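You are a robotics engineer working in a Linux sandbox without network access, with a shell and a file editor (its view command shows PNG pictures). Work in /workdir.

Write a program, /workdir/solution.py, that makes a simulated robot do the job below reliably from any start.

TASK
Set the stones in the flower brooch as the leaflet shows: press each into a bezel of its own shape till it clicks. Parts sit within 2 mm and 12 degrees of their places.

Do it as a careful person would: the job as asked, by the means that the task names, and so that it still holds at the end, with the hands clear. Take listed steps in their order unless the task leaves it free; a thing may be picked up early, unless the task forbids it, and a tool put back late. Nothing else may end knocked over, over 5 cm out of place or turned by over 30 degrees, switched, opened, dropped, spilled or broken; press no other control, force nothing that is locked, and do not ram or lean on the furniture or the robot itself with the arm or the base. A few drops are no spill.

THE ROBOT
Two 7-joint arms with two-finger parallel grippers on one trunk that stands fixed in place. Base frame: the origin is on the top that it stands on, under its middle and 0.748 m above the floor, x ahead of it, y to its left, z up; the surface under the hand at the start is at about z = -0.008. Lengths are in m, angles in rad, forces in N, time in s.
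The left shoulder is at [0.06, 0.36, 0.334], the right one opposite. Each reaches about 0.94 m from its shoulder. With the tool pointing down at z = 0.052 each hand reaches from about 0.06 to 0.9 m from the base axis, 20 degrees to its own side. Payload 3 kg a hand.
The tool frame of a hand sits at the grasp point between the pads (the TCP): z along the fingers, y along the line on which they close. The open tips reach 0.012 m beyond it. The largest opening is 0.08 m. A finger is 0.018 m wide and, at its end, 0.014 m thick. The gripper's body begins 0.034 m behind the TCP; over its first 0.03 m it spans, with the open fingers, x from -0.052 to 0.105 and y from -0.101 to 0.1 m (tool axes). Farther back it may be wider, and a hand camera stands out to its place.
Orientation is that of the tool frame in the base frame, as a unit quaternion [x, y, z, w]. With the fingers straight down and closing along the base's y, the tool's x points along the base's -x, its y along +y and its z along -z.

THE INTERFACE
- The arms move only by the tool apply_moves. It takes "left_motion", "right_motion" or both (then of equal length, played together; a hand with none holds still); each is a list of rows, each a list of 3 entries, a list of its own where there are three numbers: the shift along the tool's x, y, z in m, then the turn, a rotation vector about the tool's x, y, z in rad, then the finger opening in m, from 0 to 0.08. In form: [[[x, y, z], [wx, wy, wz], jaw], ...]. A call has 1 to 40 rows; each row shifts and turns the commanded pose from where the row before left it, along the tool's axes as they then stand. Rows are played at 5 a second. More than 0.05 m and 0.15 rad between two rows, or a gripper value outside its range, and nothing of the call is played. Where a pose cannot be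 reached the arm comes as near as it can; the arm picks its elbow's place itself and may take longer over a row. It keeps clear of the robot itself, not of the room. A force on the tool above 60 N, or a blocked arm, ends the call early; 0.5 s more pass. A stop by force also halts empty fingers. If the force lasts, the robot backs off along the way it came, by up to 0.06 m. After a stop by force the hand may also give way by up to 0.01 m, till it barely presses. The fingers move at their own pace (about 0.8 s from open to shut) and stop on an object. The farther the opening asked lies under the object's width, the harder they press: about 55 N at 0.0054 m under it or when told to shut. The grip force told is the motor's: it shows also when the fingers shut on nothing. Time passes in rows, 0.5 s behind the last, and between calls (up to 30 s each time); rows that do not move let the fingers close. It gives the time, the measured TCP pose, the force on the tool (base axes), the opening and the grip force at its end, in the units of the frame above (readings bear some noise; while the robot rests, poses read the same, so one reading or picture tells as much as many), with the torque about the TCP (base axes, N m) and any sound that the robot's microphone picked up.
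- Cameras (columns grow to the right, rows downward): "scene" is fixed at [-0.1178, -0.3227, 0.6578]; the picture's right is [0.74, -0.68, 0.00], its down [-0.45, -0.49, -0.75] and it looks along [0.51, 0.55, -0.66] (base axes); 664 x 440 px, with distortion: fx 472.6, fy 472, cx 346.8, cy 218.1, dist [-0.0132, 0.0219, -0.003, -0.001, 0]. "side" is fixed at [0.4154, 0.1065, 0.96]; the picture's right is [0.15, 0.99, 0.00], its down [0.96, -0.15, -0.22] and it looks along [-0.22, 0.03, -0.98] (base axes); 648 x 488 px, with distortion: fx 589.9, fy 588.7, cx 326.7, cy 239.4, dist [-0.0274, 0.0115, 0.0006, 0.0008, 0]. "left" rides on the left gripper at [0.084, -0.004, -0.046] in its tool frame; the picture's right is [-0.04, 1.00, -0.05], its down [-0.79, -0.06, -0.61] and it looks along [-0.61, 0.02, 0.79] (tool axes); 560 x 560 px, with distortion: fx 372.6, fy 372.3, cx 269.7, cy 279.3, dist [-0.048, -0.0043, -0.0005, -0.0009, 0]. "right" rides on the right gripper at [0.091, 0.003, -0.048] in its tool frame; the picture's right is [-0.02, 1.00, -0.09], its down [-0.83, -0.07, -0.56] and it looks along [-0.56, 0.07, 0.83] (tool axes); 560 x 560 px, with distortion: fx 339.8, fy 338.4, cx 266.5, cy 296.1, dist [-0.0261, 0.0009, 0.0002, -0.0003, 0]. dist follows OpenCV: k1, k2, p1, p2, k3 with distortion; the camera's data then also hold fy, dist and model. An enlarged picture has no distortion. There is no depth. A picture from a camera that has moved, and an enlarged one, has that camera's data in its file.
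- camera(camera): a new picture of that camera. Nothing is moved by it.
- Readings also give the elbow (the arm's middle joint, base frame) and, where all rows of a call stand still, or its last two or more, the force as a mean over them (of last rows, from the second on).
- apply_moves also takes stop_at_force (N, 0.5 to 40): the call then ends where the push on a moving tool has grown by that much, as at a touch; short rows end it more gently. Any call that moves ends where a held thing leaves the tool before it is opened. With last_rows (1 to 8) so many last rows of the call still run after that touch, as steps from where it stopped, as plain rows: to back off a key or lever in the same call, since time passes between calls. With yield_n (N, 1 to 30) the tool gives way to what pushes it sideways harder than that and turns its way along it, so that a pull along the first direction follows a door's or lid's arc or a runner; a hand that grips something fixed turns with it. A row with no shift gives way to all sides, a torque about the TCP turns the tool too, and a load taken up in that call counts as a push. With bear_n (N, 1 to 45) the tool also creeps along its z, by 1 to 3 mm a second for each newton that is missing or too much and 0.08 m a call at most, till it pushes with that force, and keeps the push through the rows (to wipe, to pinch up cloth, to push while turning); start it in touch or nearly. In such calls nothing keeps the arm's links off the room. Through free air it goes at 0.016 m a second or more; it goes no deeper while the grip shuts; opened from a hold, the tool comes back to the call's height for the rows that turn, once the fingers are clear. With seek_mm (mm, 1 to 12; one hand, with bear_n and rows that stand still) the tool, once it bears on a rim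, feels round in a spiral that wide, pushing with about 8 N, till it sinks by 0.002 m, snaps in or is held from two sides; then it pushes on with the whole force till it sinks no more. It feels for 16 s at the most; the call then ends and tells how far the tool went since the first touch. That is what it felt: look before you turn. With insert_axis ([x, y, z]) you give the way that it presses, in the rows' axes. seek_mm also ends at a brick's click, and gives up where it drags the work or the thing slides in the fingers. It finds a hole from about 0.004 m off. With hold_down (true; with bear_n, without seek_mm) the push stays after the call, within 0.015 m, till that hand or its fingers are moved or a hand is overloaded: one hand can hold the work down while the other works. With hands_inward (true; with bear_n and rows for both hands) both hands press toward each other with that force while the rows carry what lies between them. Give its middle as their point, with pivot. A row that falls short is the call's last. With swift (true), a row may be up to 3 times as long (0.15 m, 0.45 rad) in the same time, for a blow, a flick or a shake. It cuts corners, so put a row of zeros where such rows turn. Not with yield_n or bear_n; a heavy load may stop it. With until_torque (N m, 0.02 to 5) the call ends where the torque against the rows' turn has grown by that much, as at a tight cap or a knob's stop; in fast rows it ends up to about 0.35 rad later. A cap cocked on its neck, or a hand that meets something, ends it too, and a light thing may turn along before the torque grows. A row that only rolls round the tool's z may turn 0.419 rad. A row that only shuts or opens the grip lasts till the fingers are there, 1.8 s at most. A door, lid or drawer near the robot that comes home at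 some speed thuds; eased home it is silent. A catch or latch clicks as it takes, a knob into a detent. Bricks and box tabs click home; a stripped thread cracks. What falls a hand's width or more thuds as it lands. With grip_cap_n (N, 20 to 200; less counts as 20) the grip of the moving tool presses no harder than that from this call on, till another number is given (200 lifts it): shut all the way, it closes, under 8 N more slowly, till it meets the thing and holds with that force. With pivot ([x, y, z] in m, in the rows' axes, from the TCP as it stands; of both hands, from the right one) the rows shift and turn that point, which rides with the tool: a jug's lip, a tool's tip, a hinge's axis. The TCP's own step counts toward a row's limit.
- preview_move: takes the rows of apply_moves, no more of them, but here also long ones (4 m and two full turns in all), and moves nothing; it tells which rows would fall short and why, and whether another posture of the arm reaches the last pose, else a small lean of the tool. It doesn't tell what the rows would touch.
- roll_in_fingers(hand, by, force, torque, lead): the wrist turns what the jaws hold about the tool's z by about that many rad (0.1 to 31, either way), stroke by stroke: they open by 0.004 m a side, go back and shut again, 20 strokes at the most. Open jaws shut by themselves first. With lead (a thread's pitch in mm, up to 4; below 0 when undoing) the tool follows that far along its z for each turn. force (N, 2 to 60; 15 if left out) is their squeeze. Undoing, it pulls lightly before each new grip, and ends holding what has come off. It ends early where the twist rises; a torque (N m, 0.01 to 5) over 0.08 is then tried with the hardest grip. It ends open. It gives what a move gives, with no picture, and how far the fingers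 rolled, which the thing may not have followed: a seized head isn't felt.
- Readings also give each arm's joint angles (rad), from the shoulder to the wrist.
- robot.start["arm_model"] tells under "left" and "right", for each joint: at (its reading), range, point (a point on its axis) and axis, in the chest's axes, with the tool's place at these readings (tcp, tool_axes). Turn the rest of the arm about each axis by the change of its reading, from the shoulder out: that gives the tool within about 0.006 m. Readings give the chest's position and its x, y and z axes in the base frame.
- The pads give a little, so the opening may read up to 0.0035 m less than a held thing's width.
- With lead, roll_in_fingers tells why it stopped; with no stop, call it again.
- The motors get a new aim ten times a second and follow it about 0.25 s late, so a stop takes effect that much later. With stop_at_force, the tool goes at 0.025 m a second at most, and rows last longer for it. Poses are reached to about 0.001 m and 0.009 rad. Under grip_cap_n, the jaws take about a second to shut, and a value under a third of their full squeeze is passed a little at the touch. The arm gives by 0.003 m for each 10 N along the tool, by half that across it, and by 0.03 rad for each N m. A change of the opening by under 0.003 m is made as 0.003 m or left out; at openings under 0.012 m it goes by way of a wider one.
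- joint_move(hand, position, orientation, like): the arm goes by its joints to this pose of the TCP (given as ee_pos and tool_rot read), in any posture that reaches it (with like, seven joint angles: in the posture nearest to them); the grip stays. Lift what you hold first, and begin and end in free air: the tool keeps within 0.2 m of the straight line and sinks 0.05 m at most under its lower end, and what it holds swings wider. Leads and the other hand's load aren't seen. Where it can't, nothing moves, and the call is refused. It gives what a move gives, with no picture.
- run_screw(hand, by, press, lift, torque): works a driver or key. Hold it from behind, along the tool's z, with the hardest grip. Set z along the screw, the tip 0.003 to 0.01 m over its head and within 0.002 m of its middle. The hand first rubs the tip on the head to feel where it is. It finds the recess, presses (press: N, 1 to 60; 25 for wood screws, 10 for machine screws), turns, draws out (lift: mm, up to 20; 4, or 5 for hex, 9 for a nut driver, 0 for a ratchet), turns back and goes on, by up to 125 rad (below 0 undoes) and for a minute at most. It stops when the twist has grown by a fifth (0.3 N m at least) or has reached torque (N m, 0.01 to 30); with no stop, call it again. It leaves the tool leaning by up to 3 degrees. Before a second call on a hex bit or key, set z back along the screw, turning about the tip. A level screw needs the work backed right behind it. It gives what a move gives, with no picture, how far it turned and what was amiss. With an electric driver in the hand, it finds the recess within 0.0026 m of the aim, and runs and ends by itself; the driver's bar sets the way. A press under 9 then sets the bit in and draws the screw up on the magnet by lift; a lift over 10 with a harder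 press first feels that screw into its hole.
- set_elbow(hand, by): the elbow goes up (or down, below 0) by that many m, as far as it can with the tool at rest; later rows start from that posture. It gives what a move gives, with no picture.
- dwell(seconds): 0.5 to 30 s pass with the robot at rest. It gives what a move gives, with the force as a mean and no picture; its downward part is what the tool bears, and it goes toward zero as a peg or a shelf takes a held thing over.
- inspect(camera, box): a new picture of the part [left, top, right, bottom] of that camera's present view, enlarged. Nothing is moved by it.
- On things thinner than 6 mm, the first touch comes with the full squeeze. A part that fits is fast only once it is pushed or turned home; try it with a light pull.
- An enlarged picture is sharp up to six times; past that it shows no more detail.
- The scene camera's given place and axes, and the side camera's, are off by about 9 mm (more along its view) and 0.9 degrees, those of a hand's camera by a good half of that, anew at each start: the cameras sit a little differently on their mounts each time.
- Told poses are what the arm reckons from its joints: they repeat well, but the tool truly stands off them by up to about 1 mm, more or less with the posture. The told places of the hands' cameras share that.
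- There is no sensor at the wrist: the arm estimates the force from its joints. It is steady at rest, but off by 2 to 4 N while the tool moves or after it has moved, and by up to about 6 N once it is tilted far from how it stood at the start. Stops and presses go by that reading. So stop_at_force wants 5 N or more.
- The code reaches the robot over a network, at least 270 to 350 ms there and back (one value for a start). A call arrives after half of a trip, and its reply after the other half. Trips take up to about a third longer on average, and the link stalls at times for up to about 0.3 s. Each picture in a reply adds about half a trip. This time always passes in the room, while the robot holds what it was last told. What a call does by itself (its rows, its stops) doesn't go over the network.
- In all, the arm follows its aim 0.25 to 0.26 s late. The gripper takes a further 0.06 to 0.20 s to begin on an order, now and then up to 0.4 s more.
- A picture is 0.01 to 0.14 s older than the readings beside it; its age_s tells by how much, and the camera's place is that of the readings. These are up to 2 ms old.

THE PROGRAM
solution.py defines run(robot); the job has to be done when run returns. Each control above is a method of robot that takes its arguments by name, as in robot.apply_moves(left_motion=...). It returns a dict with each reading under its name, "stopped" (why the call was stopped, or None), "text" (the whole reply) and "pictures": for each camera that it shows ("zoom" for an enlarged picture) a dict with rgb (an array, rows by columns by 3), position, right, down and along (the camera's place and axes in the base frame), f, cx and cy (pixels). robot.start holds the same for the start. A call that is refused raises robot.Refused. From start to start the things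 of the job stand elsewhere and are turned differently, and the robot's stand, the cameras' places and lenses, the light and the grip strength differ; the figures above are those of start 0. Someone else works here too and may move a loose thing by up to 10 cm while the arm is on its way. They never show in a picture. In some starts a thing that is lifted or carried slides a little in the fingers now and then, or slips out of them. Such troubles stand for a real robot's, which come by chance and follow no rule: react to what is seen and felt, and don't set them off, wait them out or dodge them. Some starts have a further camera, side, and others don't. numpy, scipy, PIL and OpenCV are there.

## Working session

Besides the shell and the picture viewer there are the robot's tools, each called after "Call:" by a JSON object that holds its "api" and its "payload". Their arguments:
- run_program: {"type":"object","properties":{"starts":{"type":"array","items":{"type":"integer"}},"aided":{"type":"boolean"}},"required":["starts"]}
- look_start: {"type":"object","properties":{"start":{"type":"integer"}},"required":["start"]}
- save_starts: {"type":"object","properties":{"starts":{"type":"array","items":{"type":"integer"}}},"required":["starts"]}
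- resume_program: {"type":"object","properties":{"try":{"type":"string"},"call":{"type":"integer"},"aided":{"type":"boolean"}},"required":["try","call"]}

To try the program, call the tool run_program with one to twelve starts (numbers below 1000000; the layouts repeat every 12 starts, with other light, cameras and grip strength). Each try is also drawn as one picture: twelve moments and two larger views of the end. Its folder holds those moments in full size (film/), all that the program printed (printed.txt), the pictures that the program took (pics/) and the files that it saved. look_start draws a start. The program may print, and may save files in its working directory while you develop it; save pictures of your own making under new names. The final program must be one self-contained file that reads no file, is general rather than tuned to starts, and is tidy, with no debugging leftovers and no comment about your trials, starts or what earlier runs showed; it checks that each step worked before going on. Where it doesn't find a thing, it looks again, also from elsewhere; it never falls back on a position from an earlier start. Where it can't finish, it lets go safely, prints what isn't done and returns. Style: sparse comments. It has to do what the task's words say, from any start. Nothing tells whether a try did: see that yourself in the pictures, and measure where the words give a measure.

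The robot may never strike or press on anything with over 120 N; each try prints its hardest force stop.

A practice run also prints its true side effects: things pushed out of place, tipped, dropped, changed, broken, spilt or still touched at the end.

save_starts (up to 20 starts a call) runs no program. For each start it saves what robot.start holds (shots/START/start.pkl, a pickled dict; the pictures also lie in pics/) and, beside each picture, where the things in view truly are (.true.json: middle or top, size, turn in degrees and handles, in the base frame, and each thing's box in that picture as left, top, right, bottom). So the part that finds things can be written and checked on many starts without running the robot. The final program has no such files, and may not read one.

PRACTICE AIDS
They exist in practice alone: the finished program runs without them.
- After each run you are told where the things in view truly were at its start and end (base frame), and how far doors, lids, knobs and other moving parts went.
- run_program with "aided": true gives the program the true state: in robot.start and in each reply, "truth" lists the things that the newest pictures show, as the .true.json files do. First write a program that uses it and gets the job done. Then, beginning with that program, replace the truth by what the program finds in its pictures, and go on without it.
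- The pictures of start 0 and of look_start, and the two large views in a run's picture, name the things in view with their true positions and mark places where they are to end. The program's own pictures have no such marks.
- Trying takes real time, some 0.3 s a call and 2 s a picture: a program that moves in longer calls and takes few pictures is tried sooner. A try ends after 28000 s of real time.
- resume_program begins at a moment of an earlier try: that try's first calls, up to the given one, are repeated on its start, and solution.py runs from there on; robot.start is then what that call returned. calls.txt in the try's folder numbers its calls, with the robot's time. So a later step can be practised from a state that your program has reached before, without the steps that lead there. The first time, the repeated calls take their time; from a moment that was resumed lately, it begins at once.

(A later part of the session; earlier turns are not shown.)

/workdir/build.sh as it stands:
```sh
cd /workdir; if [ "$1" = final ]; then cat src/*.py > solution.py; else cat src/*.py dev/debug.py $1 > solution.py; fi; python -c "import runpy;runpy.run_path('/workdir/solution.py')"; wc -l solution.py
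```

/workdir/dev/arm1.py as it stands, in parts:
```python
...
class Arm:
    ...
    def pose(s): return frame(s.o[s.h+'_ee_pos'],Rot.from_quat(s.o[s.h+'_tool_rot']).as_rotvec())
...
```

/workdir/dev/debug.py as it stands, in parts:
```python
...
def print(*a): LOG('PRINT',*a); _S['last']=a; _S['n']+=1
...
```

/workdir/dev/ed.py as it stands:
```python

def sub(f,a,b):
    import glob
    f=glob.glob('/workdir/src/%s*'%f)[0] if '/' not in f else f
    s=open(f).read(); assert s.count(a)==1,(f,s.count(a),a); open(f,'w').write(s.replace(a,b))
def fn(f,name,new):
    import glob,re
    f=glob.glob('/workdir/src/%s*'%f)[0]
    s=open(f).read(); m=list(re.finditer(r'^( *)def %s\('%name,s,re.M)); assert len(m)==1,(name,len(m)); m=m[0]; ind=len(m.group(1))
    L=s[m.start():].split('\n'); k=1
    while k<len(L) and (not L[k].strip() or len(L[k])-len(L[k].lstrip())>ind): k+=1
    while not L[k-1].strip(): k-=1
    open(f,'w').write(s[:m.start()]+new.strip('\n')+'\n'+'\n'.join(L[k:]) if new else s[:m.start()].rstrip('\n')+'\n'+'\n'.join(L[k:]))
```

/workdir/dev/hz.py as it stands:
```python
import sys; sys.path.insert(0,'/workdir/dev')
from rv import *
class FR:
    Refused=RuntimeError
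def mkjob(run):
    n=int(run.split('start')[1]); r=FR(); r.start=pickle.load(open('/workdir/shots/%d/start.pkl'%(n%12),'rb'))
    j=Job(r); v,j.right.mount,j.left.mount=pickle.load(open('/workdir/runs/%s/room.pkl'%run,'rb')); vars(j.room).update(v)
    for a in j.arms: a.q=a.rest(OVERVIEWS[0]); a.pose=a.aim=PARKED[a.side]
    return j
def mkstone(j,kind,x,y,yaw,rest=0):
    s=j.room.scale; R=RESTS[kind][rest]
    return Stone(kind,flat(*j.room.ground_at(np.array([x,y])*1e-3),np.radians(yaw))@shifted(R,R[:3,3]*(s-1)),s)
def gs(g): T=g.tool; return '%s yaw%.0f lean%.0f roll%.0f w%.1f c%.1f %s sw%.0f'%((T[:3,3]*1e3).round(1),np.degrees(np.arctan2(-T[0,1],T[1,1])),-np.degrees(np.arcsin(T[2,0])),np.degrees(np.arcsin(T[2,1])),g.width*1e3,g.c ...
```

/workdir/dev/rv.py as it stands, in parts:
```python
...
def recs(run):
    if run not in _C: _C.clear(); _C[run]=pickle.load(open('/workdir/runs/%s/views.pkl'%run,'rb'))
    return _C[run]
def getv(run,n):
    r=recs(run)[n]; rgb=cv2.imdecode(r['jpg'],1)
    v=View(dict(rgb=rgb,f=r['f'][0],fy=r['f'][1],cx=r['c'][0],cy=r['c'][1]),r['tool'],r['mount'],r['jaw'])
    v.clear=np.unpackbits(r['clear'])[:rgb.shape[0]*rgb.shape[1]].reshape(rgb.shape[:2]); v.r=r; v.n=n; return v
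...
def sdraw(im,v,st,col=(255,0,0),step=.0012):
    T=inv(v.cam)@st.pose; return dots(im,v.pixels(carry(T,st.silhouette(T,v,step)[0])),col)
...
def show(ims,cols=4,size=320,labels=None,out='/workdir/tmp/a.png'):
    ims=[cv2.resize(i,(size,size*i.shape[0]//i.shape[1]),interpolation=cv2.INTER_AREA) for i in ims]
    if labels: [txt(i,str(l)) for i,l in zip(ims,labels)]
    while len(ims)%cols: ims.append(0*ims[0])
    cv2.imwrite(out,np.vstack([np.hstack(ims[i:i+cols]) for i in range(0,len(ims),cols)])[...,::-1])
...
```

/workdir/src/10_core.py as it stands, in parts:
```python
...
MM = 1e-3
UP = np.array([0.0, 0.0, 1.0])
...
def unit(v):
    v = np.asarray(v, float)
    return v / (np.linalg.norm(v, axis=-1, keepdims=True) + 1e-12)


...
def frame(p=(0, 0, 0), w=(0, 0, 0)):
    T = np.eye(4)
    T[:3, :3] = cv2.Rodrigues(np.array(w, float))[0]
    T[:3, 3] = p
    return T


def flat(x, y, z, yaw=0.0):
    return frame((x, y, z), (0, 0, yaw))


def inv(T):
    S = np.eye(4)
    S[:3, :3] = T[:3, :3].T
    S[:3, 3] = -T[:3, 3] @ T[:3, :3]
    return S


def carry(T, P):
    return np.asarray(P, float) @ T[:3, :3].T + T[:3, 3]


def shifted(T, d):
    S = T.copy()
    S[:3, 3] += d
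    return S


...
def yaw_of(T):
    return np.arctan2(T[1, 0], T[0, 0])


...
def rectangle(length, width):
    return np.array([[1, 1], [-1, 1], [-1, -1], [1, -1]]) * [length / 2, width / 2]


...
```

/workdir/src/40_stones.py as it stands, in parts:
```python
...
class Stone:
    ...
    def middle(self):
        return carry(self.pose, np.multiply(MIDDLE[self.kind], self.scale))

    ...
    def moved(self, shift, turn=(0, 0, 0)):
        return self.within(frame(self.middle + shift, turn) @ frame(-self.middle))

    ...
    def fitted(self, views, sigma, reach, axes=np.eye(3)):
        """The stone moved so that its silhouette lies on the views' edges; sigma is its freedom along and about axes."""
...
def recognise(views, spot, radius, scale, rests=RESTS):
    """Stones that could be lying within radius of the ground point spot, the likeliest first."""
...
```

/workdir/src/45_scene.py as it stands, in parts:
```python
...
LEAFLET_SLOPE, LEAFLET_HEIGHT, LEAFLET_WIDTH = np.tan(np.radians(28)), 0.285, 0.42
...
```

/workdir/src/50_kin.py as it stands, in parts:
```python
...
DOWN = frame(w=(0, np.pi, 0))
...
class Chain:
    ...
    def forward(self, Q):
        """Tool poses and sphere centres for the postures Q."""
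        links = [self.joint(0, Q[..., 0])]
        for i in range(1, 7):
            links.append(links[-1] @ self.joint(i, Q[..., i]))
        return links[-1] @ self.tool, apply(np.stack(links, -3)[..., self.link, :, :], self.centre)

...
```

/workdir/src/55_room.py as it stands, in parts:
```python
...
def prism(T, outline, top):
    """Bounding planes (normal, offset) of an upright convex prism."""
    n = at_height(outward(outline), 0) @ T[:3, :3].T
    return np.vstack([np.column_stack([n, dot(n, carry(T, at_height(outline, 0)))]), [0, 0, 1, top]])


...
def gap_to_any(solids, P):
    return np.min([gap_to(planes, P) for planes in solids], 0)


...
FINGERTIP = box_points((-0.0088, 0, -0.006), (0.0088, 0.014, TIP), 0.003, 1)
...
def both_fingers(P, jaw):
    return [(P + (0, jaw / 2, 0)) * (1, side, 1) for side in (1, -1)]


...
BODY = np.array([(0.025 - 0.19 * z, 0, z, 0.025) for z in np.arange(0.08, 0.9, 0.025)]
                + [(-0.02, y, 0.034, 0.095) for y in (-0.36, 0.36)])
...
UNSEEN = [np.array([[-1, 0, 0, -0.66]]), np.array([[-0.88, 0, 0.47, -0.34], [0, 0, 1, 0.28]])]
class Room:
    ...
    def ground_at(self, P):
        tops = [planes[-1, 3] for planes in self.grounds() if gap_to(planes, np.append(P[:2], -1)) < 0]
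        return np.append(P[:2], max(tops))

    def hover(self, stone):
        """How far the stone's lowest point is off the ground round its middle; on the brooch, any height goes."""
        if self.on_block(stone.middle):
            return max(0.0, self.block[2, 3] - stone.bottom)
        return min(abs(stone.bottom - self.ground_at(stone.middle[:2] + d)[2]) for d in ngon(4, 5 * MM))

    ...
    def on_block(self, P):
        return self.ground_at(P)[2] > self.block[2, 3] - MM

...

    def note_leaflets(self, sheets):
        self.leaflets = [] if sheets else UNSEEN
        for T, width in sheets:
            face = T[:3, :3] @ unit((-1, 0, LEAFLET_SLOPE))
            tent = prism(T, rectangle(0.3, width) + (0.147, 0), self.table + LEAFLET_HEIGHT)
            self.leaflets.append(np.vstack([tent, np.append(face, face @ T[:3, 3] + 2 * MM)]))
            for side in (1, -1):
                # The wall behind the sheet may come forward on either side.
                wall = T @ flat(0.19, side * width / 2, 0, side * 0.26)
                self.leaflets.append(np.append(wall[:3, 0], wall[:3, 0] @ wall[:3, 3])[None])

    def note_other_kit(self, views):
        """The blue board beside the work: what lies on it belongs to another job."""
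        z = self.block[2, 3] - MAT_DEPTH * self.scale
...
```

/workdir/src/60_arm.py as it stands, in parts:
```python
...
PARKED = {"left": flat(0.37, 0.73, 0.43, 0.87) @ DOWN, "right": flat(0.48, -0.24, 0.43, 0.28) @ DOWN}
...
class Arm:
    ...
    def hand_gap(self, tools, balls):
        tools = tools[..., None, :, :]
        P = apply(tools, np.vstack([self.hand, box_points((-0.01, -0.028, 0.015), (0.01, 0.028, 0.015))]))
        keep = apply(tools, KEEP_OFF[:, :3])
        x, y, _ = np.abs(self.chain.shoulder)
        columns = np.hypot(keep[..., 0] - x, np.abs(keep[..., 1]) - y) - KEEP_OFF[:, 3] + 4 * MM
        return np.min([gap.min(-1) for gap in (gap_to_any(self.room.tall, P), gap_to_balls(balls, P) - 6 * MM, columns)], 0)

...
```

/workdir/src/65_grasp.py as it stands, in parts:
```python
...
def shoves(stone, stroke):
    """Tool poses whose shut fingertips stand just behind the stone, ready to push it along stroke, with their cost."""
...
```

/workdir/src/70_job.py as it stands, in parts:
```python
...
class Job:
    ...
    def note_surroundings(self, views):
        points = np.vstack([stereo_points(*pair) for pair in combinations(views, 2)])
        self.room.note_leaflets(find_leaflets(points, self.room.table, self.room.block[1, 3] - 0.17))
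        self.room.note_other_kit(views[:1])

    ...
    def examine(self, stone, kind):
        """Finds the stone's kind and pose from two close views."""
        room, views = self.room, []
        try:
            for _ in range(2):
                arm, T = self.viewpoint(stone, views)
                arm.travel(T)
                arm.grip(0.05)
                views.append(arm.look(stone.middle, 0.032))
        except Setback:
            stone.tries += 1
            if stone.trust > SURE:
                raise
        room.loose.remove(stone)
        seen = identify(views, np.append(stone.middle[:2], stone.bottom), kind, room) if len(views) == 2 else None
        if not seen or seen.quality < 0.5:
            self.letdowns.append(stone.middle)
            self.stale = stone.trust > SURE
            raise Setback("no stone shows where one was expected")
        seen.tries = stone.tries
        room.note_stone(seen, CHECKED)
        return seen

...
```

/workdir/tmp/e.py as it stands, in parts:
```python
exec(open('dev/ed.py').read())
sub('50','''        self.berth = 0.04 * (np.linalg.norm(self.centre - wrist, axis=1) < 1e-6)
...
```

```bash
cd /workdir && grep -h "ident" runs/019_*/log.txt runs/02[0234]_*/log.txt | grep -v TRUE | grep -o "q0\.[0-9]*" | sort | tail -12 | tr '\n' ' '; python - <<'E'
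exec(open('dev/ed.py').read())
fn('55','note_leaflets','''    def note_leaflets(self, sheets):
        self.leaflets = [] if sheets else UNSEEN
        for T, width in sheets:
            face = T[:3, :3] @ unit((-1, 0, LEAFLET_SLOPE))
            tent = prism(T, rectangle(0.3, width) + (0.147, 0), self.table + LEAFLET_HEIGHT)
            wall = prism(T, rectangle(0.3, width + 0.1) + (0.35, 0), 2.0)
            self.leaflets += [np.vstack([tent, np.append(face, face @ T[:3, 3] + 2 * MM)]), wall]
            for side in (1, -1):
                # Past the outermost sheets, the wall may come forward.
                if all(side * T[1, 3] >= side * other[1, 3] for other, _ in sheets):
                    corner = T @ flat(0.18, side * width / 2, 0, side * 0.26)
                    self.leaflets.append(-np.append(corner[:3, 0], corner[:3, 0] @ corner[:3, 3])[None])
''')
sub('70','if not seen or seen.quality < 0.5:','if not seen or seen.quality < (0.5 if room.on_block(seen.middle) else 0.43):')
E
sh build.sh; sed -n '/def note_leaflets/,/def note_other_kit/p' src/55_room.py | tail -6; cat > tmp/t2.py <<'E'
exec(open('dev/hz.py').read())
for n in range(60,72):
    run='027_start%d'%n; j=mkjob(run)
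    vs=[getv(run,i) for i,r in enumerate(recs(run)) if r['by']=='look_ahead'][:3]
    for v in vs: v.cam=v.tool@j.right.mount
    j.note_surroundings(vs)
    print(n,len(j.room.leaflets),['%.0f'%(1e3*a.hand_gap(PARKED[a.side],BODY)) for a in j.arms], ['%.0f'%(1e3*min(x for x in np.arange(.2,1,.005) if gap_to_any(j.room.leaflets,np.array([x,y,.35]))<0)) for y in (-.4,-.2,0,.2,.4,.5,.6,.7)])
E
python tmp/t2.py
```

```text
q0.31 q0.31 q0.32 q0.33 q0.33 q0.34 q0.37 q0.38 q0.42 q0.44 q0.47 q0.47 1811 solution.py
                # Past the outermost sheets, the wall may come forward.
                if all(side * T[1, 3] >= side * other[1, 3] for other, _ in sheets):
                    corner = T @ flat(0.18, side * width / 2, 0, side * 0.26)
                    self.leaflets.append(-np.append(corner[:3, 0], corner[:3, 0] @ corner[:3, 3])[None])

    def note_other_kit(self, views):
60 6 ['165', '90'] ['765', '735', '695', '685', '650', '620', '585', '555']
61 6 ['76', '136'] ['670', '675', '625', '650', '645', '630', '615', '600']
62 6 ['165', '138'] ['790', '750', '705', '740', '710', '675', '640', '605']
63 6 ['117', '144'] ['705', '660', '675', '690', '665', '645', '625', '610']
64 6 ['144', '209'] ['705', '720', '700', '720', '725', '705', '690', '675']
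65 8 ['140', '270'] ['660', '705', '700', '760', '820', '845', '865', '890']
66 6 ['165', '268'] ['735', '740', '730', '750', '770', '765', '750', '735']
67 4 ['165', '111'] ['745', '735', '725', '720', '670', '640', '605', '575']
68 6 ['142', '89'] ['670', '685', '670', '665', '645', '615', '585', '550']
69 6 ['128', '238'] ['680', '685', '715', '745', '735', '725', '715', '700']
70 6 ['74', '270'] ['575', '665', '730', '785', '835', '850', '850', '850']
71 6 ['155', '65'] ['815', '780', '650', '640', '625', '595', '560', '530']
```

Call:
{"api": "run_program", "payload": {"starts": [95,107,119,77,82,78], "aided": true}}

```text
start 95: the program ran to its end; ended at 849 s after 540 calls; force stops 0; side effects: none; picture: runs/029_start95/film.png
truly, at the start (base frame, m): blue petal stone middle [0.303, -0.044, 0.015], turned -75.0 degrees; blue petal stone middle [0.07, 0.053, 0.002], turned -15.0 degrees; blue petal stone middle [0.367, -0.06, 0.015], turned 85.0 degrees; blue petal stone middle [0.283, 0.241, 0.015], turned 29.0 degrees; blue petal stone middle [0.116, 0.196, 0.002], turned -78.0 degrees; green leaf stone middle [0.229, -0.11, 0.015], turned 178.0 degrees; green leaf stone middle [0.338, 0.11, 0.015], turned 50.0 degrees; pink bud stone middle [0.345, 0.083, 0.015], turned 87.0 degrees; pink bud stone middle [0.218, 0.223, 0.015], turned -105.0 degrees; brooch pearl middle [0.302, 0.323, 0.003], turned 139.0 degrees; leaflet middle [0.525, 0.229, 0.129], turned -87.0 degrees; pink tiara crystal middle [0.405, -0.165, 0.012], turned -32.0 degrees; green tiara crystal middle [0.42, -0.211, 0.012], turned -52.0 degrees; round tiara pearl middle [0.378, -0.226, 0.013], turned -72.0 degrees; round tiara pearl middle [0.323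, -0.196, 0.013], turned -72.0 degrees; leaflet middle [0.682, -0.258, 0.129], turned -77.0 degrees
truly, at the end (base frame, m): blue petal stone middle [0.232, 0.131, 0.032], turned -78.0 degrees; blue petal stone middle [0.261, 0.118, 0.032], turned -150.0 degrees; blue petal stone middle [0.258, 0.086, 0.032], turned 138.0 degrees; blue petal stone middle [0.211, 0.107, 0.032], turned -6.0 degrees; blue petal stone middle [0.227, 0.08, 0.032], turned 66.0 degrees; green leaf stone middle [0.269, 0.05, 0.032], turned 153.0 degrees; green leaf stone middle [0.232, 0.042, 0.032], turned 52.0 degrees; pink bud stone middle [0.242, 0.017, 0.032], turned -167.0 degrees; pink bud stone middle [0.27, 0.023, 0.032], turned -48.0 degrees; brooch pearl middle [0.238, 0.105, 0.034], turned 122.0 degrees; leaflet middle [0.682, -0.258, 0.129], turned -77.0 degrees; purple cloth middle [0.291, 0.721, 0.019], its own corners [[0.28, 0.73, -0.003], [0.276, 0.621, 0.008], [0.261, 0.67, 0.052], [0.337, 0.849, -0.003]], 26% lying open; green tiara crystal middle [0.42, -0.211, 0.012], turned -52.0 degrees; round tiara pearl middle [0.378, -0.226, 0.013], turned -72.0 degrees; pink tiara crystal middle [0.405, -0.165, 0.012], turned -32.0 degrees; green tiara crystal middle [0.332, -0.24, 0.012], turned -32.0 degrees
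('all stones are set',) prints 3 views 190 cpu 154

start 107: the program ran to its end; ended at 1480 s after 400 calls; force stops 0; side effects: none; picture: runs/029_start107/film.png
truly, at the start (base frame, m): blue petal stone middle [0.303, -0.044, 0.015], turned -75.0 degrees; blue petal stone middle [0.07, 0.053, 0.002], turned -15.0 degrees; blue petal stone middle [0.367, -0.06, 0.015], turned 85.0 degrees; blue petal stone middle [0.284, 0.241, 0.015], turned 29.0 degrees; blue petal stone middle [0.118, 0.193, 0.002], turned -68.0 degrees; green leaf stone middle [0.229, -0.11, 0.015], turned 178.0 degrees; green leaf stone middle [0.338, 0.11, 0.015], turned 50.0 degrees; pink bud stone middle [0.345, 0.083, 0.015], turned 87.0 degrees; pink bud stone middle [0.218, 0.222, 0.015], turned -105.0 degrees; brooch pearl middle [0.302, 0.319, 0.003], turned 141.0 degrees; leaflet middle [0.525, 0.229, 0.129], turned -87.0 degrees; pink tiara crystal middle [0.405, -0.166, 0.012], turned -32.0 degrees; green tiara crystal middle [0.42, -0.211, 0.012], turned -52.0 degrees; round tiara pearl middle [0.378, -0.226, 0.013], turned -72.0 degrees; round tiara pearl middle [0.323, -0.196, 0.013], turned -72.0 degrees; leaflet middle [0.682, -0.258, 0.129], turned -77.0 degrees
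truly, at the end (base frame, m): blue petal stone middle [0.231, 0.131, 0.032], turned -77.0 degrees; blue petal stone middle [0.227, 0.079, 0.032], turned 67.0 degrees; blue petal stone middle [0.258, 0.087, 0.032], turned 139.0 degrees; blue petal stone middle [0.21, 0.107, 0.032], turned -5.0 degrees; blue petal stone middle [0.118, 0.193, 0.002], turned -68.0 degrees; green leaf stone middle [0.229, -0.11, 0.015], turned 178.0 degrees; green leaf stone middle [0.338, 0.11, 0.015], turned 50.0 degrees; pink bud stone middle [0.345, 0.083, 0.015], turned 87.0 degrees; pink bud stone middle [0.218, 0.223, 0.015], turned -105.0 degrees; brooch pearl middle [0.237, 0.104, 0.034], turned 124.0 degrees; leaflet middle [0.682, -0.258, 0.129], turned -77.0 degrees; purple cloth middle [0.292, 0.721, 0.019], its own corners [[0.28, 0.73, -0.003], [0.276, 0.62, 0.008], [0.261, 0.67, 0.052], [0.337, 0.849, -0.003]], 26% lying open; green tiara crystal middle [0.42, -0.211, 0.012], turned -52.0 degrees; round tiara pearl middle [0.378, -0.226, 0.013], turned -72.0 degrees; pink tiara crystal middle [0.405, -0.166, 0.012], turned -32.0 degrees; green tiara crystal middle [0.332, -0.24, 0.012], turned -32.0 degrees
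('not set: petal, leaf, leaf, bud, bud',) prints 41 views 147 cpu 839

start 119: the program ran to its end; ended at 977 s after 583 calls; force stops 0; side effects: none; picture: runs/029_start119/film.png
truly, at the start (base frame, m): blue petal stone middle [0.303, -0.044, 0.015], turned -75.0 degrees; blue petal stone middle [0.07, 0.053, 0.002], turned -15.0 degrees; blue petal stone middle [0.367, -0.06, 0.015], turned 85.0 degrees; blue petal stone middle [0.283, 0.241, 0.015], turned 29.0 degrees; blue petal stone middle [0.115, 0.192, 0.002], turned -69.0 degrees; green leaf stone middle [0.229, -0.11, 0.015], turned 178.0 degrees; green leaf stone middle [0.338, 0.11, 0.015], turned 50.0 degrees; pink bud stone middle [0.345, 0.083, 0.015], turned 87.0 degrees; pink bud stone middle [0.218, 0.223, 0.015], turned -105.0 degrees; brooch pearl middle [0.3, 0.325, 0.003], turned 167.0 degrees; leaflet middle [0.682, -0.258, 0.129], turned -77.0 degrees; leaflet middle [0.525, 0.229, 0.129], turned -87.0 degrees; pink tiara crystal middle [0.405, -0.165, 0.012], turned -32.0 degrees; purple cloth middle [0.291, 0.721, 0.019], its own corners [[0.28, 0.73, -0.003], [0.276, 0.621, 0.008], [0.261, 0.67, 0.052], [0.337, 0.849, -0.003]], 26% lying open; round tiara pearl middle [0.378, -0.226, 0.013], turned -72.0 degrees
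truly, at the end (base frame, m): blue petal stone middle [0.231, 0.131, 0.032], turned -77.0 degrees; blue petal stone middle [0.21, 0.107, 0.032], turned -6.0 degrees; blue petal stone middle [0.258, 0.087, 0.032], turned 139.0 degrees; blue petal stone middle [0.226, 0.08, 0.032], turned 67.0 degrees; blue petal stone middle [0.26, 0.119, 0.032], turned -150.0 degrees; green leaf stone middle [0.269, 0.051, 0.032], turned 152.0 degrees; green leaf stone middle [0.232, 0.043, 0.032], turned 53.0 degrees; pink bud stone middle [0.27, 0.024, 0.032], turned 132.0 degrees; pink bud stone middle [0.243, 0.017, 0.032], turned -137.0 degrees; brooch pearl middle [0.237, 0.105, 0.034], turned 150.0 degrees; leaflet middle [0.682, -0.258, 0.129], turned -77.0 degrees; purple cloth middle [0.291, 0.721, 0.019], its own corners [[0.28, 0.73, -0.003], [0.276, 0.621, 0.008], [0.261, 0.67, 0.052], [0.337, 0.849, -0.003]], 26% lying open; green tiara crystal middle [0.42, -0.211, 0.012], turned -52.0 degrees; round tiara pearl middle [0.378, -0.226, 0.013], turned -72.0 degrees; pink tiara crystal middle [0.405, -0.165, 0.012], turned -32.0 degrees; green tiara crystal middle [0.332, -0.24, 0.012], turned -32.0 degrees
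('all stones are set',) prints 3 views 163 cpu 139

start 77: the program ran to its end; ended at 882 s after 529 calls; force stops 0; side effects: none; picture: runs/029_start77/film.png
truly, at the start (base frame, m): blue petal stone middle [0.49, 0.156, 0.005], turned -98.0 degrees; blue petal stone middle [0.279, 0.549, 0.005], turned -173.0 degrees; blue petal stone middle [0.446, 0.057, 0.005], turned -116.0 degrees; blue petal stone middle [0.23, 0.426, 0.005], turned 123.0 degrees; blue petal stone middle [0.319, 0.087, 0.005], turned 140.0 degrees; green leaf stone middle [0.165, 0.237, 0.005], turned 45.0 degrees; green leaf stone middle [0.483, 0.429, 0.017], turned -163.0 degrees; pink bud stone middle [0.22, 0.283, 0.005], turned 169.0 degrees; pink bud stone middle [0.256, 0.385, 0.005], turned 168.0 degrees; brooch pearl middle [0.385, 0.378, 0.018], turned -59.0 degrees; leaflet middle [0.675, 0.282, 0.135], turned -107.0 degrees; pink tiara crystal middle [0.376, 0.025, 0.017], turned -63.0 degrees; green tiara crystal middle [0.365, -0.024, 0.017], turned -83.0 degrees; leaflet middle [0.596, -0.207, 0.135], turned -103.0 degrees; brooch frame middle [0.347, 0.292, 0.025], turned -103.0 degrees; round tiara pearl middle [0.32, -0.014, 0.018], turned -103.0 degrees
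truly, at the end (base frame, m): blue petal stone middle [0.331, 0.327, 0.032], turned -31.0 degrees; blue petal stone middle [0.361, 0.292, 0.032], turned 113.0 degrees; blue petal stone middle [0.357, 0.338, 0.032], turned -102.0 degrees; blue petal stone middle [0.376, 0.317, 0.032], turned -175.0 degrees; blue petal stone middle [0.333, 0.298, 0.032], turned 41.0 degrees; green leaf stone middle [0.324, 0.266, 0.032], turned -152.0 degrees; green leaf stone middle [0.357, 0.259, 0.032], turned -53.0 degrees; pink bud stone middle [0.347, 0.236, 0.032], turned -163.0 degrees; pink bud stone middle [0.323, 0.242, 0.032], turned -104.0 degrees; brooch pearl middle [0.352, 0.314, 0.033], turned -106.0 degrees; leaflet middle [0.596, -0.207, 0.135], turned -103.0 degrees; large blue tiara crystal middle [0.317, -0.261, 0.018], turned -43.0 degrees
('all stones are set',) prints 2 views 140 cpu 92

start 82: the program ran to its end; ended at 688 s after 446 calls; force stops 0; side effects: none; picture: runs/029_start82/film.png
truly, at the start (base frame, m): blue petal stone middle [0.28, 0.397, 0.01], turned 148.0 degrees; blue petal stone middle [0.392, 0.561, -0.002], turned -68.0 degrees; blue petal stone middle [0.344, 0.147, 0.01], turned -32.0 degrees; blue petal stone middle [0.459, 0.334, 0.01], turned 103.0 degrees; blue petal stone middle [0.263, 0.235, 0.01], turned 91.0 degrees; green leaf stone middle [0.405, 0.471, 0.01], turned 75.0 degrees; green leaf stone middle [0.182, 0.158, -0.002], turned 109.0 degrees; pink bud stone middle [0.381, 0.395, 0.01], turned 159.0 degrees; pink bud stone middle [0.484, 0.188, -0.002], turned 3.0 degrees; brooch pearl middle [0.273, 0.334, 0.011], turned -177.0 degrees; leaflet middle [0.569, -0.153, 0.129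], turned -108.0 degrees; pink tiara crystal middle [0.376, 0.051, 0.01], turned -62.0 degrees; leaflet middle [0.706, 0.336, 0.129], turned -102.0 degrees; green tiara crystal middle [0.366, 0.002, 0.01], turned -82.0 degrees; round tiara pearl middle [0.321, 0.011, 0.011], turned -102.0 degrees; round tiara pearl middle [0.287, 0.066, 0.011], turned -102.0 degrees
truly, at the end (base frame, m): blue petal stone middle [0.323, 0.342, 0.026], turned -32.0 degrees; blue petal stone middle [0.367, 0.331, 0.026], turned -176.0 degrees; blue petal stone middle [0.325, 0.313, 0.026], turned 41.0 degrees; blue petal stone middle [0.349, 0.353, 0.026], turned -103.0 degrees; blue petal stone middle [0.352, 0.306, 0.026], turned 112.0 degrees; green leaf stone middle [0.314, 0.281, 0.026], turned 27.0 degrees; green leaf stone middle [0.347, 0.273, 0.027], turned 126.0 degrees; pink bud stone middle [0.313, 0.257, 0.026], turned -74.0 degrees; pink bud stone middle [0.337, 0.251, 0.026], turned 17.0 degrees; brooch pearl middle [0.343, 0.329, 0.027], turned 168.0 degrees; leaflet middle [0.569, -0.153, 0.129], turned -108.0 degrees; large blue tiara crystal middle [0.318, -0.236, 0.011], turned -42.0 degrees
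('all stones are set',) prints 2 views 133 cpu 87

start 78: the program ran to its end; ended at 658 s after 416 calls; force stops 0; side effects: none; picture: runs/029_start78/film.png
truly, at the start (base frame, m): blue petal stone middle [0.491, 0.199, -0.002], turned -37.0 degrees; blue petal stone middle [0.196, 0.34, -0.002], turned 137.0 degrees; blue petal stone middle [0.25, 0.181, 0.009], turned -164.0 degrees; blue petal stone middle [0.429, 0.366, 0.009], turned -143.0 degrees; blue petal stone middle [0.479, 0.125, -0.002], turned -8.0 degrees; green leaf stone middle [0.493, 0.244, -0.002], turned -9.0 degrees; green leaf stone middle [0.362, 0.164, 0.009], turned 44.0 degrees; pink bud stone middle [0.178, 0.2, -0.002], turned 160.0 degrees; pink bud stone middle [0.088, 0.153, -0.002], turned 80.0 degrees; brooch pearl middle [0.488, 0.295, -0.001], turned -37.0 degrees; brooch frame middle [0.319, 0.265, 0.018], turned -92.0 degrees; black project board middle [0.338, 0.265, 0.005], turned -92.0 degrees; leaflet middle [0.636, -0.202, 0.128], turned -90.0 degrees; leaflet middle [0.653, 0.286, 0.128], turned -96.0 degrees; pink tiara crystal middle [0.335, -0.008, 0.009], turned -43.0 degrees; round tiara pearl middle [0.247, -0.023, 0.01], turned -83.0 degrees
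truly, at the end (base frame, m): blue petal stone middle [0.304, 0.27, 0.025], turned 50.0 degrees; blue petal stone middle [0.322, 0.314, 0.025], turned -94.0 degrees; blue petal stone middle [0.297, 0.298, 0.025], turned -21.0 degrees; blue petal stone middle [0.344, 0.296, 0.025], turned -165.0 degrees; blue petal stone middle [0.334, 0.269, 0.025], turned 122.0 degrees; green leaf stone middle [0.3, 0.236, 0.025], turned 36.0 degrees; green leaf stone middle [0.334, 0.234, 0.025], turned -44.0 degrees; pink bud stone middle [0.303, 0.211, 0.025], turned 145.0 degrees; pink bud stone middle [0.329, 0.21, 0.025], turned 88.0 degrees; brooch pearl middle [0.32, 0.289, 0.027], turned -8.0 degrees; leaflet middle [0.636, -0.202, 0.128], turned -90.0 degrees; large blue tiara crystal middle [0.376, -0.295, 0.01], turned -23.0 degrees
('all stones are set',) prints 1 views 104 cpu 56
```

```bash
cd /workdir && sh dev/sm 029; sh dev/lg 029_start107 | grep -A3 "ident.*\[118" | head -8 | cut -c1-150; for n in 95 119; do echo; sh dev/lg 029_start$n | grep "PRINT\|SHOV\|REFUS\|GRASP None\|ident.*q0\.[0-5]" | cut -c1-130; done; for d in runs/029_*; do grep leaflets $d/log.txt | tail -1 | tr -s ' '; done
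```

```text
== 107 refused 0 relays 1 shoves 0 pushfail 0 surveys 1 stops 0: 1 not set: petal, leaf, leaf, bud, bud; 40 petal: the stone can't be taken where it lies;
== 119 refused 4 relays 6 shoves 1 pushfail 4 surveys 3 stops 3: 1 all stones are set; 1 leaf: no stone shows where one was expected; 1 petal: the stone did not click into its bezel;
== 77 refused 0 relays 7 shoves 0 pushfail 0 surveys 2 stops 0: 1 all stones are set; 1 petal: no stone shows where one was expected;
== 78 refused 0 relays 3 shoves 0 pushfail 0 surveys 1 stops 0: 1 all stones are set;
== 82 refused 0 relays 3 shoves 0 pushfail 0 surveys 2 stops 0: 1 all stones are set; 1 petal: no stone shows where one was expected;
== 95 refused 1 relays 4 shoves 1 pushfail 0 surveys 3 stops 2: 1 all stones are set; 1 petal: no stone shows where one was expected; 1 petal: the stone is no longer under the hand;
 323 ident v67 petal [118.4 193.1 3.1] yaw-68 tilt89 q0.61 | TRUE [118. 193. 2.] -68.0 90
 323 EXAMINED petal [118.4 193.1 3.1] yaw-68 tilt89 q0.61
 323 GRASP None cpu4.5
 323 PRINT petal: the stone can't be taken where it lies
 350 ident v69 petal [118.4 193. 2.8] yaw-68 tilt89 q0.62 | TRUE [118. 193. 2.] -68.0 90
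 350 EXAMINED petal [118.4 193. 2.8] yaw-68 tilt89 q0.62
 350 GRASP None cpu4.7
 350 PRINT petal: the stone can't be taken where it lies

 211 PRINT petal: the stone is no longer under the hand
 221 ident v62 leaf [296.2 -19.5 16.6] yaw179 tilt180 q0.17 
 221 PRINT petal: no stone shows where one was expected
 449 GRASP None cpu5.4
 487 SHOVED petal [116.6 197.9 3.2] yaw-78 tilt90 q0.70 [114.3 185. 69.9] yaw103 lean15 roll-0 [369.9 729.9 429.8] yaw50 lean0 rol
 494 ident v156 petal [126.2 166.5 3.5] yaw-77 tilt90 q0.52 | TRUE [125. 166. 2.] -77.0 90
 572 REFUSED right [283. -66. 70.]
 849 PRINT all stones are set

 339 GRASP None cpu4.8
 377 SHOVED petal [114.5 193.3 3.7] yaw-69 tilt89 q0.64 [112. 181.7 70.6] yaw102 lean15 roll-0 [369.6 730.3 429.8] yaw50 lean0 rol
 526 PRINT petal: the stone did not click into its bezel
 593 REFUSED right [285. -59. 70.]
 593 REFUSED right [285. -59. 70.]
 636 REFUSED right [283. -53. 70.]
 636 REFUSED right [283. -53. 70.]
 760 ident v120 petal [351.7 125.4 15.6] yaw-53 tilt0 q0.20 
 760 PRINT leaf: no stone shows where one was expected
 977 PRINT all stones are set
 47 leaflets 1320 [array([433., 230., 3., 470.]), array([ 587., -287., 12., 470.])]
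 47 leaflets 1159 [array([432., 232., 4., 470.]), array([ 590., -290., 12., 470.])]
 46 leaflets 690 [array([584., 316., -17., 470.]), array([ 499., -190., -12., 470.])]
 46 leaflets 1041 [array([559., 301., -6., 470.]), array([ 539., -193., -2., 470.])]
 42 leaflets 1004 [array([611., 338., -14., 470.]), array([ 475., -121., -20., 470.]), array([682., 657., -15., 470.])]
 43 leaflets 1047 [array([434., 202., 4., 491.]), array([ 590., -291., 13., 470.])]
```

```bash
cd /workdir && python - <<'E'
exec(open('dev/ed.py').read())
fn('65','shoves','''def shoves(stone, stroke):
    """Tool poses whose shut fingertips stand just behind the stone, ready to push it along stroke, with their cost."""
    ahead = flat(*stone.middle[:2], stone.bottom, np.arctan2(stroke[1], stroke[0]))
    behind = carry(inv(ahead), stone.corners)[:, 0].min() - 3 * MM
    for turn, lean, aside in product(np.radians([0, 90, 180, 270]), np.radians([0, 15, -15, 28, -30, -45]), (0, 0.4, -0.4, 0.85, -0.85)):
        T = flat(0, 0, 0, turn) @ DOWN @ frame(w=(0, -lean, 0))
        tips = carry(T, np.vstack(both_fingers(FINGERTIP, 0)))
        if T[0, 2] < 0.3:
            place = behind - tips[:, 0].max(), aside * np.ptp(tips[:, 1]) / 2 - 7 * MM * T[1, 2], 1.5 * MM - tips[:, 2].min()
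            yield 2 * abs(lean) + 4 * aside ** 2, ahead @ shifted(T, place)
''')
E
sh dev/lg 029_start119 | awk '$1>=377 && $1<=720' | cut -c1-170
```

```text
 377 SHOVED petal [114.5 193.3 3.7] yaw-69 tilt89 q0.64 [112. 181.7 70.6] yaw102 lean15 roll-0 [369.6 730.3 429.8] yaw50 lean0 roll0
 387 ident v71 petal [120.9 165.6 3.6] yaw-77 tilt90 q0.77 | TRUE [120. 164. 2.] -76.0 90
 387 EXAMINED petal [120.9 165.6 3.6] yaw-77 tilt90 q0.77
 387 GRASP ('right', '[123.4 165.1 12.2] yaw13 lean-30 roll0', 'w23.2', False, 'c5.6 sw0') cpu0.5
 399 fit pick v73 petal [120.4 165.3 3.6] yaw-77 tilt90 q0.70 d(tool) [ 0.5 -0.1 0.3] | TRUE [120. 164. 2.] -76.0 90
 406 ! right F-stop None F [-1.2 -0.8 1.9] at [123.1 165.1 11.2] w 0.0288
 409 PICKED w 0.0217 short [ 0.7 0. -0.8]
 409 SETDOWN [275.8 -60.1 25.5] yaw20 lean-32 roll0 petal [272.8 -60.1 17.9] yaw-70 tilt88 q0.00
 429 ident v74 petal [261.1 -63.8 17.3] yaw-54 tilt0 q0.89 | TRUE [262. -65. 15.] -54.0 180
 429 EXAMINED petal [261.1 -63.8 17.3] yaw-54 tilt0 q0.89
 429 GRASP ('right', '[258.9 -60.8 28.2] yaw126 lean-0 roll-0', 'w15.4', True, 'c0.0 sw0') cpu0.1
 436 fit pick v76 petal [261.4 -64.2 17.2] yaw-54 tilt0 q0.86 d(tool) [ 0.5 -0.1 0.1] | TRUE [262. -65. 15.] -54.0 180
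 444 PICKED w 0.0139 short [-0.3 0. -0.2]
 448 fit in_fingers v78 petal [262.3 118.8 44.9] yaw-149 tilt2 q0.68 d(tool) [0.2 0.1 0.1] | TRUE [262. 118. 42.] -149.0 180
 448 fit in_fingers v78 petal [263.1 119.1 44.1] yaw-149 tilt1 q0.72 d(tool) [-0.9 -0.1 0.7] | TRUE [262. 118. 42.] -149.0 180
 466 PUSH False [-2 0 2][-0.1 -0. 5.1] [0 0 1][-0.3 0.4 2.1]! [ 0 -1 13][-0.1 0.4 2.1] [ 0 0 19][-0.1 0.4 2.1] [ 0 0 28][0.1 0.6 2. ] [ 1 -2 34][0.2 0.8 1.9] [ 0 -1 40][0
 467 fit in_fingers v80 petal [263.3 119.8 45.8] yaw-149 tilt2 q0.68 d(tool) [-1.4 -0.2 -0.1] | TRUE [261. 118. 45.] -149.0 179
 467 fit in_fingers v80 petal [263.1 119.7 46. ] yaw-149 tilt3 q0.71 d(tool) [ 0.3 0. -0.2] | TRUE [261. 118. 45.] -149.0 179
 485 PUSH False [-1 1 2][-1. -0.6 4.6] [ 0 -1 1][-1. -0.5 1.6]! [ 0 0 12][-0.7 -0.5 1.5] [ 1 1 19][-0.7 -0.4 1.5] [ 1 0 27][-0.6 -0.4 1.4] [ 2 -1 34][-0.6 -0.3 1.4] [ 1 -
 486 fit in_fingers v82 petal [262.8 119.4 44.8] yaw-150 tilt1 q0.67 d(tool) [-1.5 -0.2 -0.1] | TRUE [261. 118. 44.] -149.0 179
 486 fit in_fingers v82 petal [262.5 119.3 45.1] yaw-150 tilt2 q0.74 d(tool) [ 0.3 0. -0.3] | TRUE [261. 118. 44.] -149.0 179
 505 PUSH False [0 1 2][1.2 0.8 5. ] [0 0 1][1.3 1.6 1.5]! [ 2 0 12][1.5 1.4 1.5] [ 0 -1 18][1.4 1.7 1.4] [ 0 0 27][1.6 1.9 1.4] [-1 0 35][1.7 2.1 1.3] [-1 -1 44][1.8 2.1
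 506 fit in_fingers v84 petal [262.6 119. 44.5] yaw-149 tilt2 q0.70 d(tool) [-1.4 -0.1 -0.2] | TRUE [260. 118. 44.] -149.0 179
 506 fit in_fingers v84 petal [262. 118.8 45. ] yaw-149 tilt2 q0.69 d(tool) [ 0.6 0.1 -0.5] | TRUE [260. 118. 44.] -149.0 179
 526 PUSH False [-1 1 2][0.3 0.5 4.5] [0 0 2][-0. 0.5 4.9] [ 0 -1 0][-0.5 0.8 1.9]! [ 0 0 11][-0.6 -0. 1.9] [ 1 1 17][-0.5 0.3 1.9] [ 1 1 26][-0.4 0.5 1.8] [ 2 -1 32][-0.
 526 PRINT petal: the stone did not click into its bezel
 526 SETDOWN [276. -57.5 26.3] yaw40 lean-4 roll0 petal [272.9 -60.1 15.8] yaw-140 tilt4 q0.00
 542 pale 0.057 [207. 48. 24.] 
 574 ident v106 petal [272.6 -60.2 16. ] yaw-140 tilt180 q0.83 | TRUE [271. -61. 15.] -140.0 180
 574 EXAMINED petal [272.6 -60.2 16. ] yaw-140 tilt180 q0.83
 574 GRASP ('right', '[274.9 -64.9 28.8] yaw-50 lean-53 roll-0', 'w24.1', False, 'c0.9 sw0') cpu0.5
 584 fit pick v108 petal [272.3 -60.2 16.3] yaw-140 tilt179 q0.92 d(tool) [ 0.4 -0.2 -0. ] | TRUE [271. -61. 15.] -140.0 180
 593 PICKED w 0.0223 short [0.1 0. 0.1]
 593 SETDOWN [285.2 -58.6 25.5] yaw180 lean32 roll0 petal [272.9 -59.9 19.1] yaw90 tilt95 q0.00
 593 REFUSED right [285. -59. 70.]
 593 REFUSED right [285. -59. 70.]
 618 ident v109 petal [261.4 -55.6 16.3] yaw68 tilt180 q0.86 | TRUE [262. -55. 15.] 68.0 180
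 618 EXAMINED petal [261.4 -55.6 16.3] yaw68 tilt180 q0.86
 618 GRASP ('right', '[266.6 -56.3 29.2] yaw-22 lean-53 roll-0', 'w24.1', False, 'c0.9 sw0') cpu0.4
 628 fit pick v111 petal [261.4 -55.5 16.2] yaw68 tilt180 q0.88 d(tool) [-0. 0.1 0.1] | TRUE [262. -55. 15.] 68.0 180
 636 PICKED w 0.0226 short [ 0.1 0. -0.8]
 636 SETDOWN [282.8 -53.2 25.5] yaw-140 lean32 roll0 petal [272.9 -59.9 20. ] yaw-50 tilt95 q0.00
 636 REFUSED right [283. -53. 70.]
 636 REFUSED right [283. -53. 70.]
 664 ident v112 petal [275.6 -62.4 16.7] yaw-48 tilt90 q0.72 | TRUE [276. -64. 15.] -48.0 90
 664 EXAMINED petal [275.6 -62.4 16.7] yaw-48 tilt90 q0.72
 664 GRASP ('right', '[274.8 -64.5 22.6] yaw42 lean-0 roll0', 'w23.1', False, 'c1.6 sw0') cpu0.2
 690 fit pick v114 petal [275. -62.8 16.6] yaw-48 tilt90 q0.84 d(tool) [0.7 0.1 0.1] | TRUE [276. -64. 15.] -48.0 90
 696 ! right F-stop None F [-0.9 -0.4 0.8] at [274.4 -64.4 21.3] w 0.0298
 700 PICKED w 0.0146 short [ 0.5 0. -1.3]
 700 SETDOWN [275.1 -61.7 25. ] yaw-20 lean-52 roll0 petal [272.9 -59.9 20.9] yaw-126 tilt38 q0.00
 708 ! right F-stop None F [-0.1 -0.3 3.9] at [274.5 -61.9 30.4] w 0.0146
```

```bash
cd /workdir && cat > tmp/t2.py <<'E'
exec(open('dev/hz.py').read())
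run='029_start119'; j=mkjob(run); room=j.room
vs=[getv(run,74),getv(run,75)]; p=vs[0].r['point']; spot=room.ground_at(p); print(p,spot)
G=recognise(vs,spot,.017,room.scale)
for s in G[:8]: print(s.kind,s.middle*1e3,round(np.degrees(yaw_of(s.pose))),round(np.degrees(s.tilt)),'q%.2f hover%.1f'%(s.quality,room.hover(s)*1e3))
s=G[0]; f=s.moved((0,0,0),np.pi*s.pose[:3,0]); f=f.moved((room.ground_at(f.middle)[2]-f.bottom)*UP)
for k in range(2):
    f=f.fitted(vs,[MM,MM,MM,.015,.015,.1],1.2*MM); print('flip',f.middle*1e3,'q%.2f hover%.1f'%(f.quality,room.hover(f)*1e3))
show([sdraw(v.rgb.copy(),v,x) for x in (s,f) for v in vs])
E
python tmp/t2.py
```

```text
[ 0.27 -0.06  0.02] [ 0.27 -0.06  0.01]
petal [261.12 -63.8   17.29] -54 0 q0.89 hover2.4
petal [261.03 -63.49  14.84] -54 179 q0.74 hover1.3
pearl [259.3  -60.9   15.94] 0 1 q0.37 hover0.1
bud [258.8  -59.44  15.49] 20 0 q0.36 hover0.6
bud [258.86 -59.66  14.53] 174 179 q0.37 hover1.5
leaf [260.24 -61.67  16.37] 128 0 q0.31 hover1.5
pearl [259.12 -61.26  13.94] -178 180 q0.33 hover3.8
bud [258.81 -60.73  16.84] 106 92 q0.39 hover0.1
flip [261.15 -63.82  15.95] q0.90 hover0.1
flip [261.15 -63.82  15.94] q0.90 hover0.1
```

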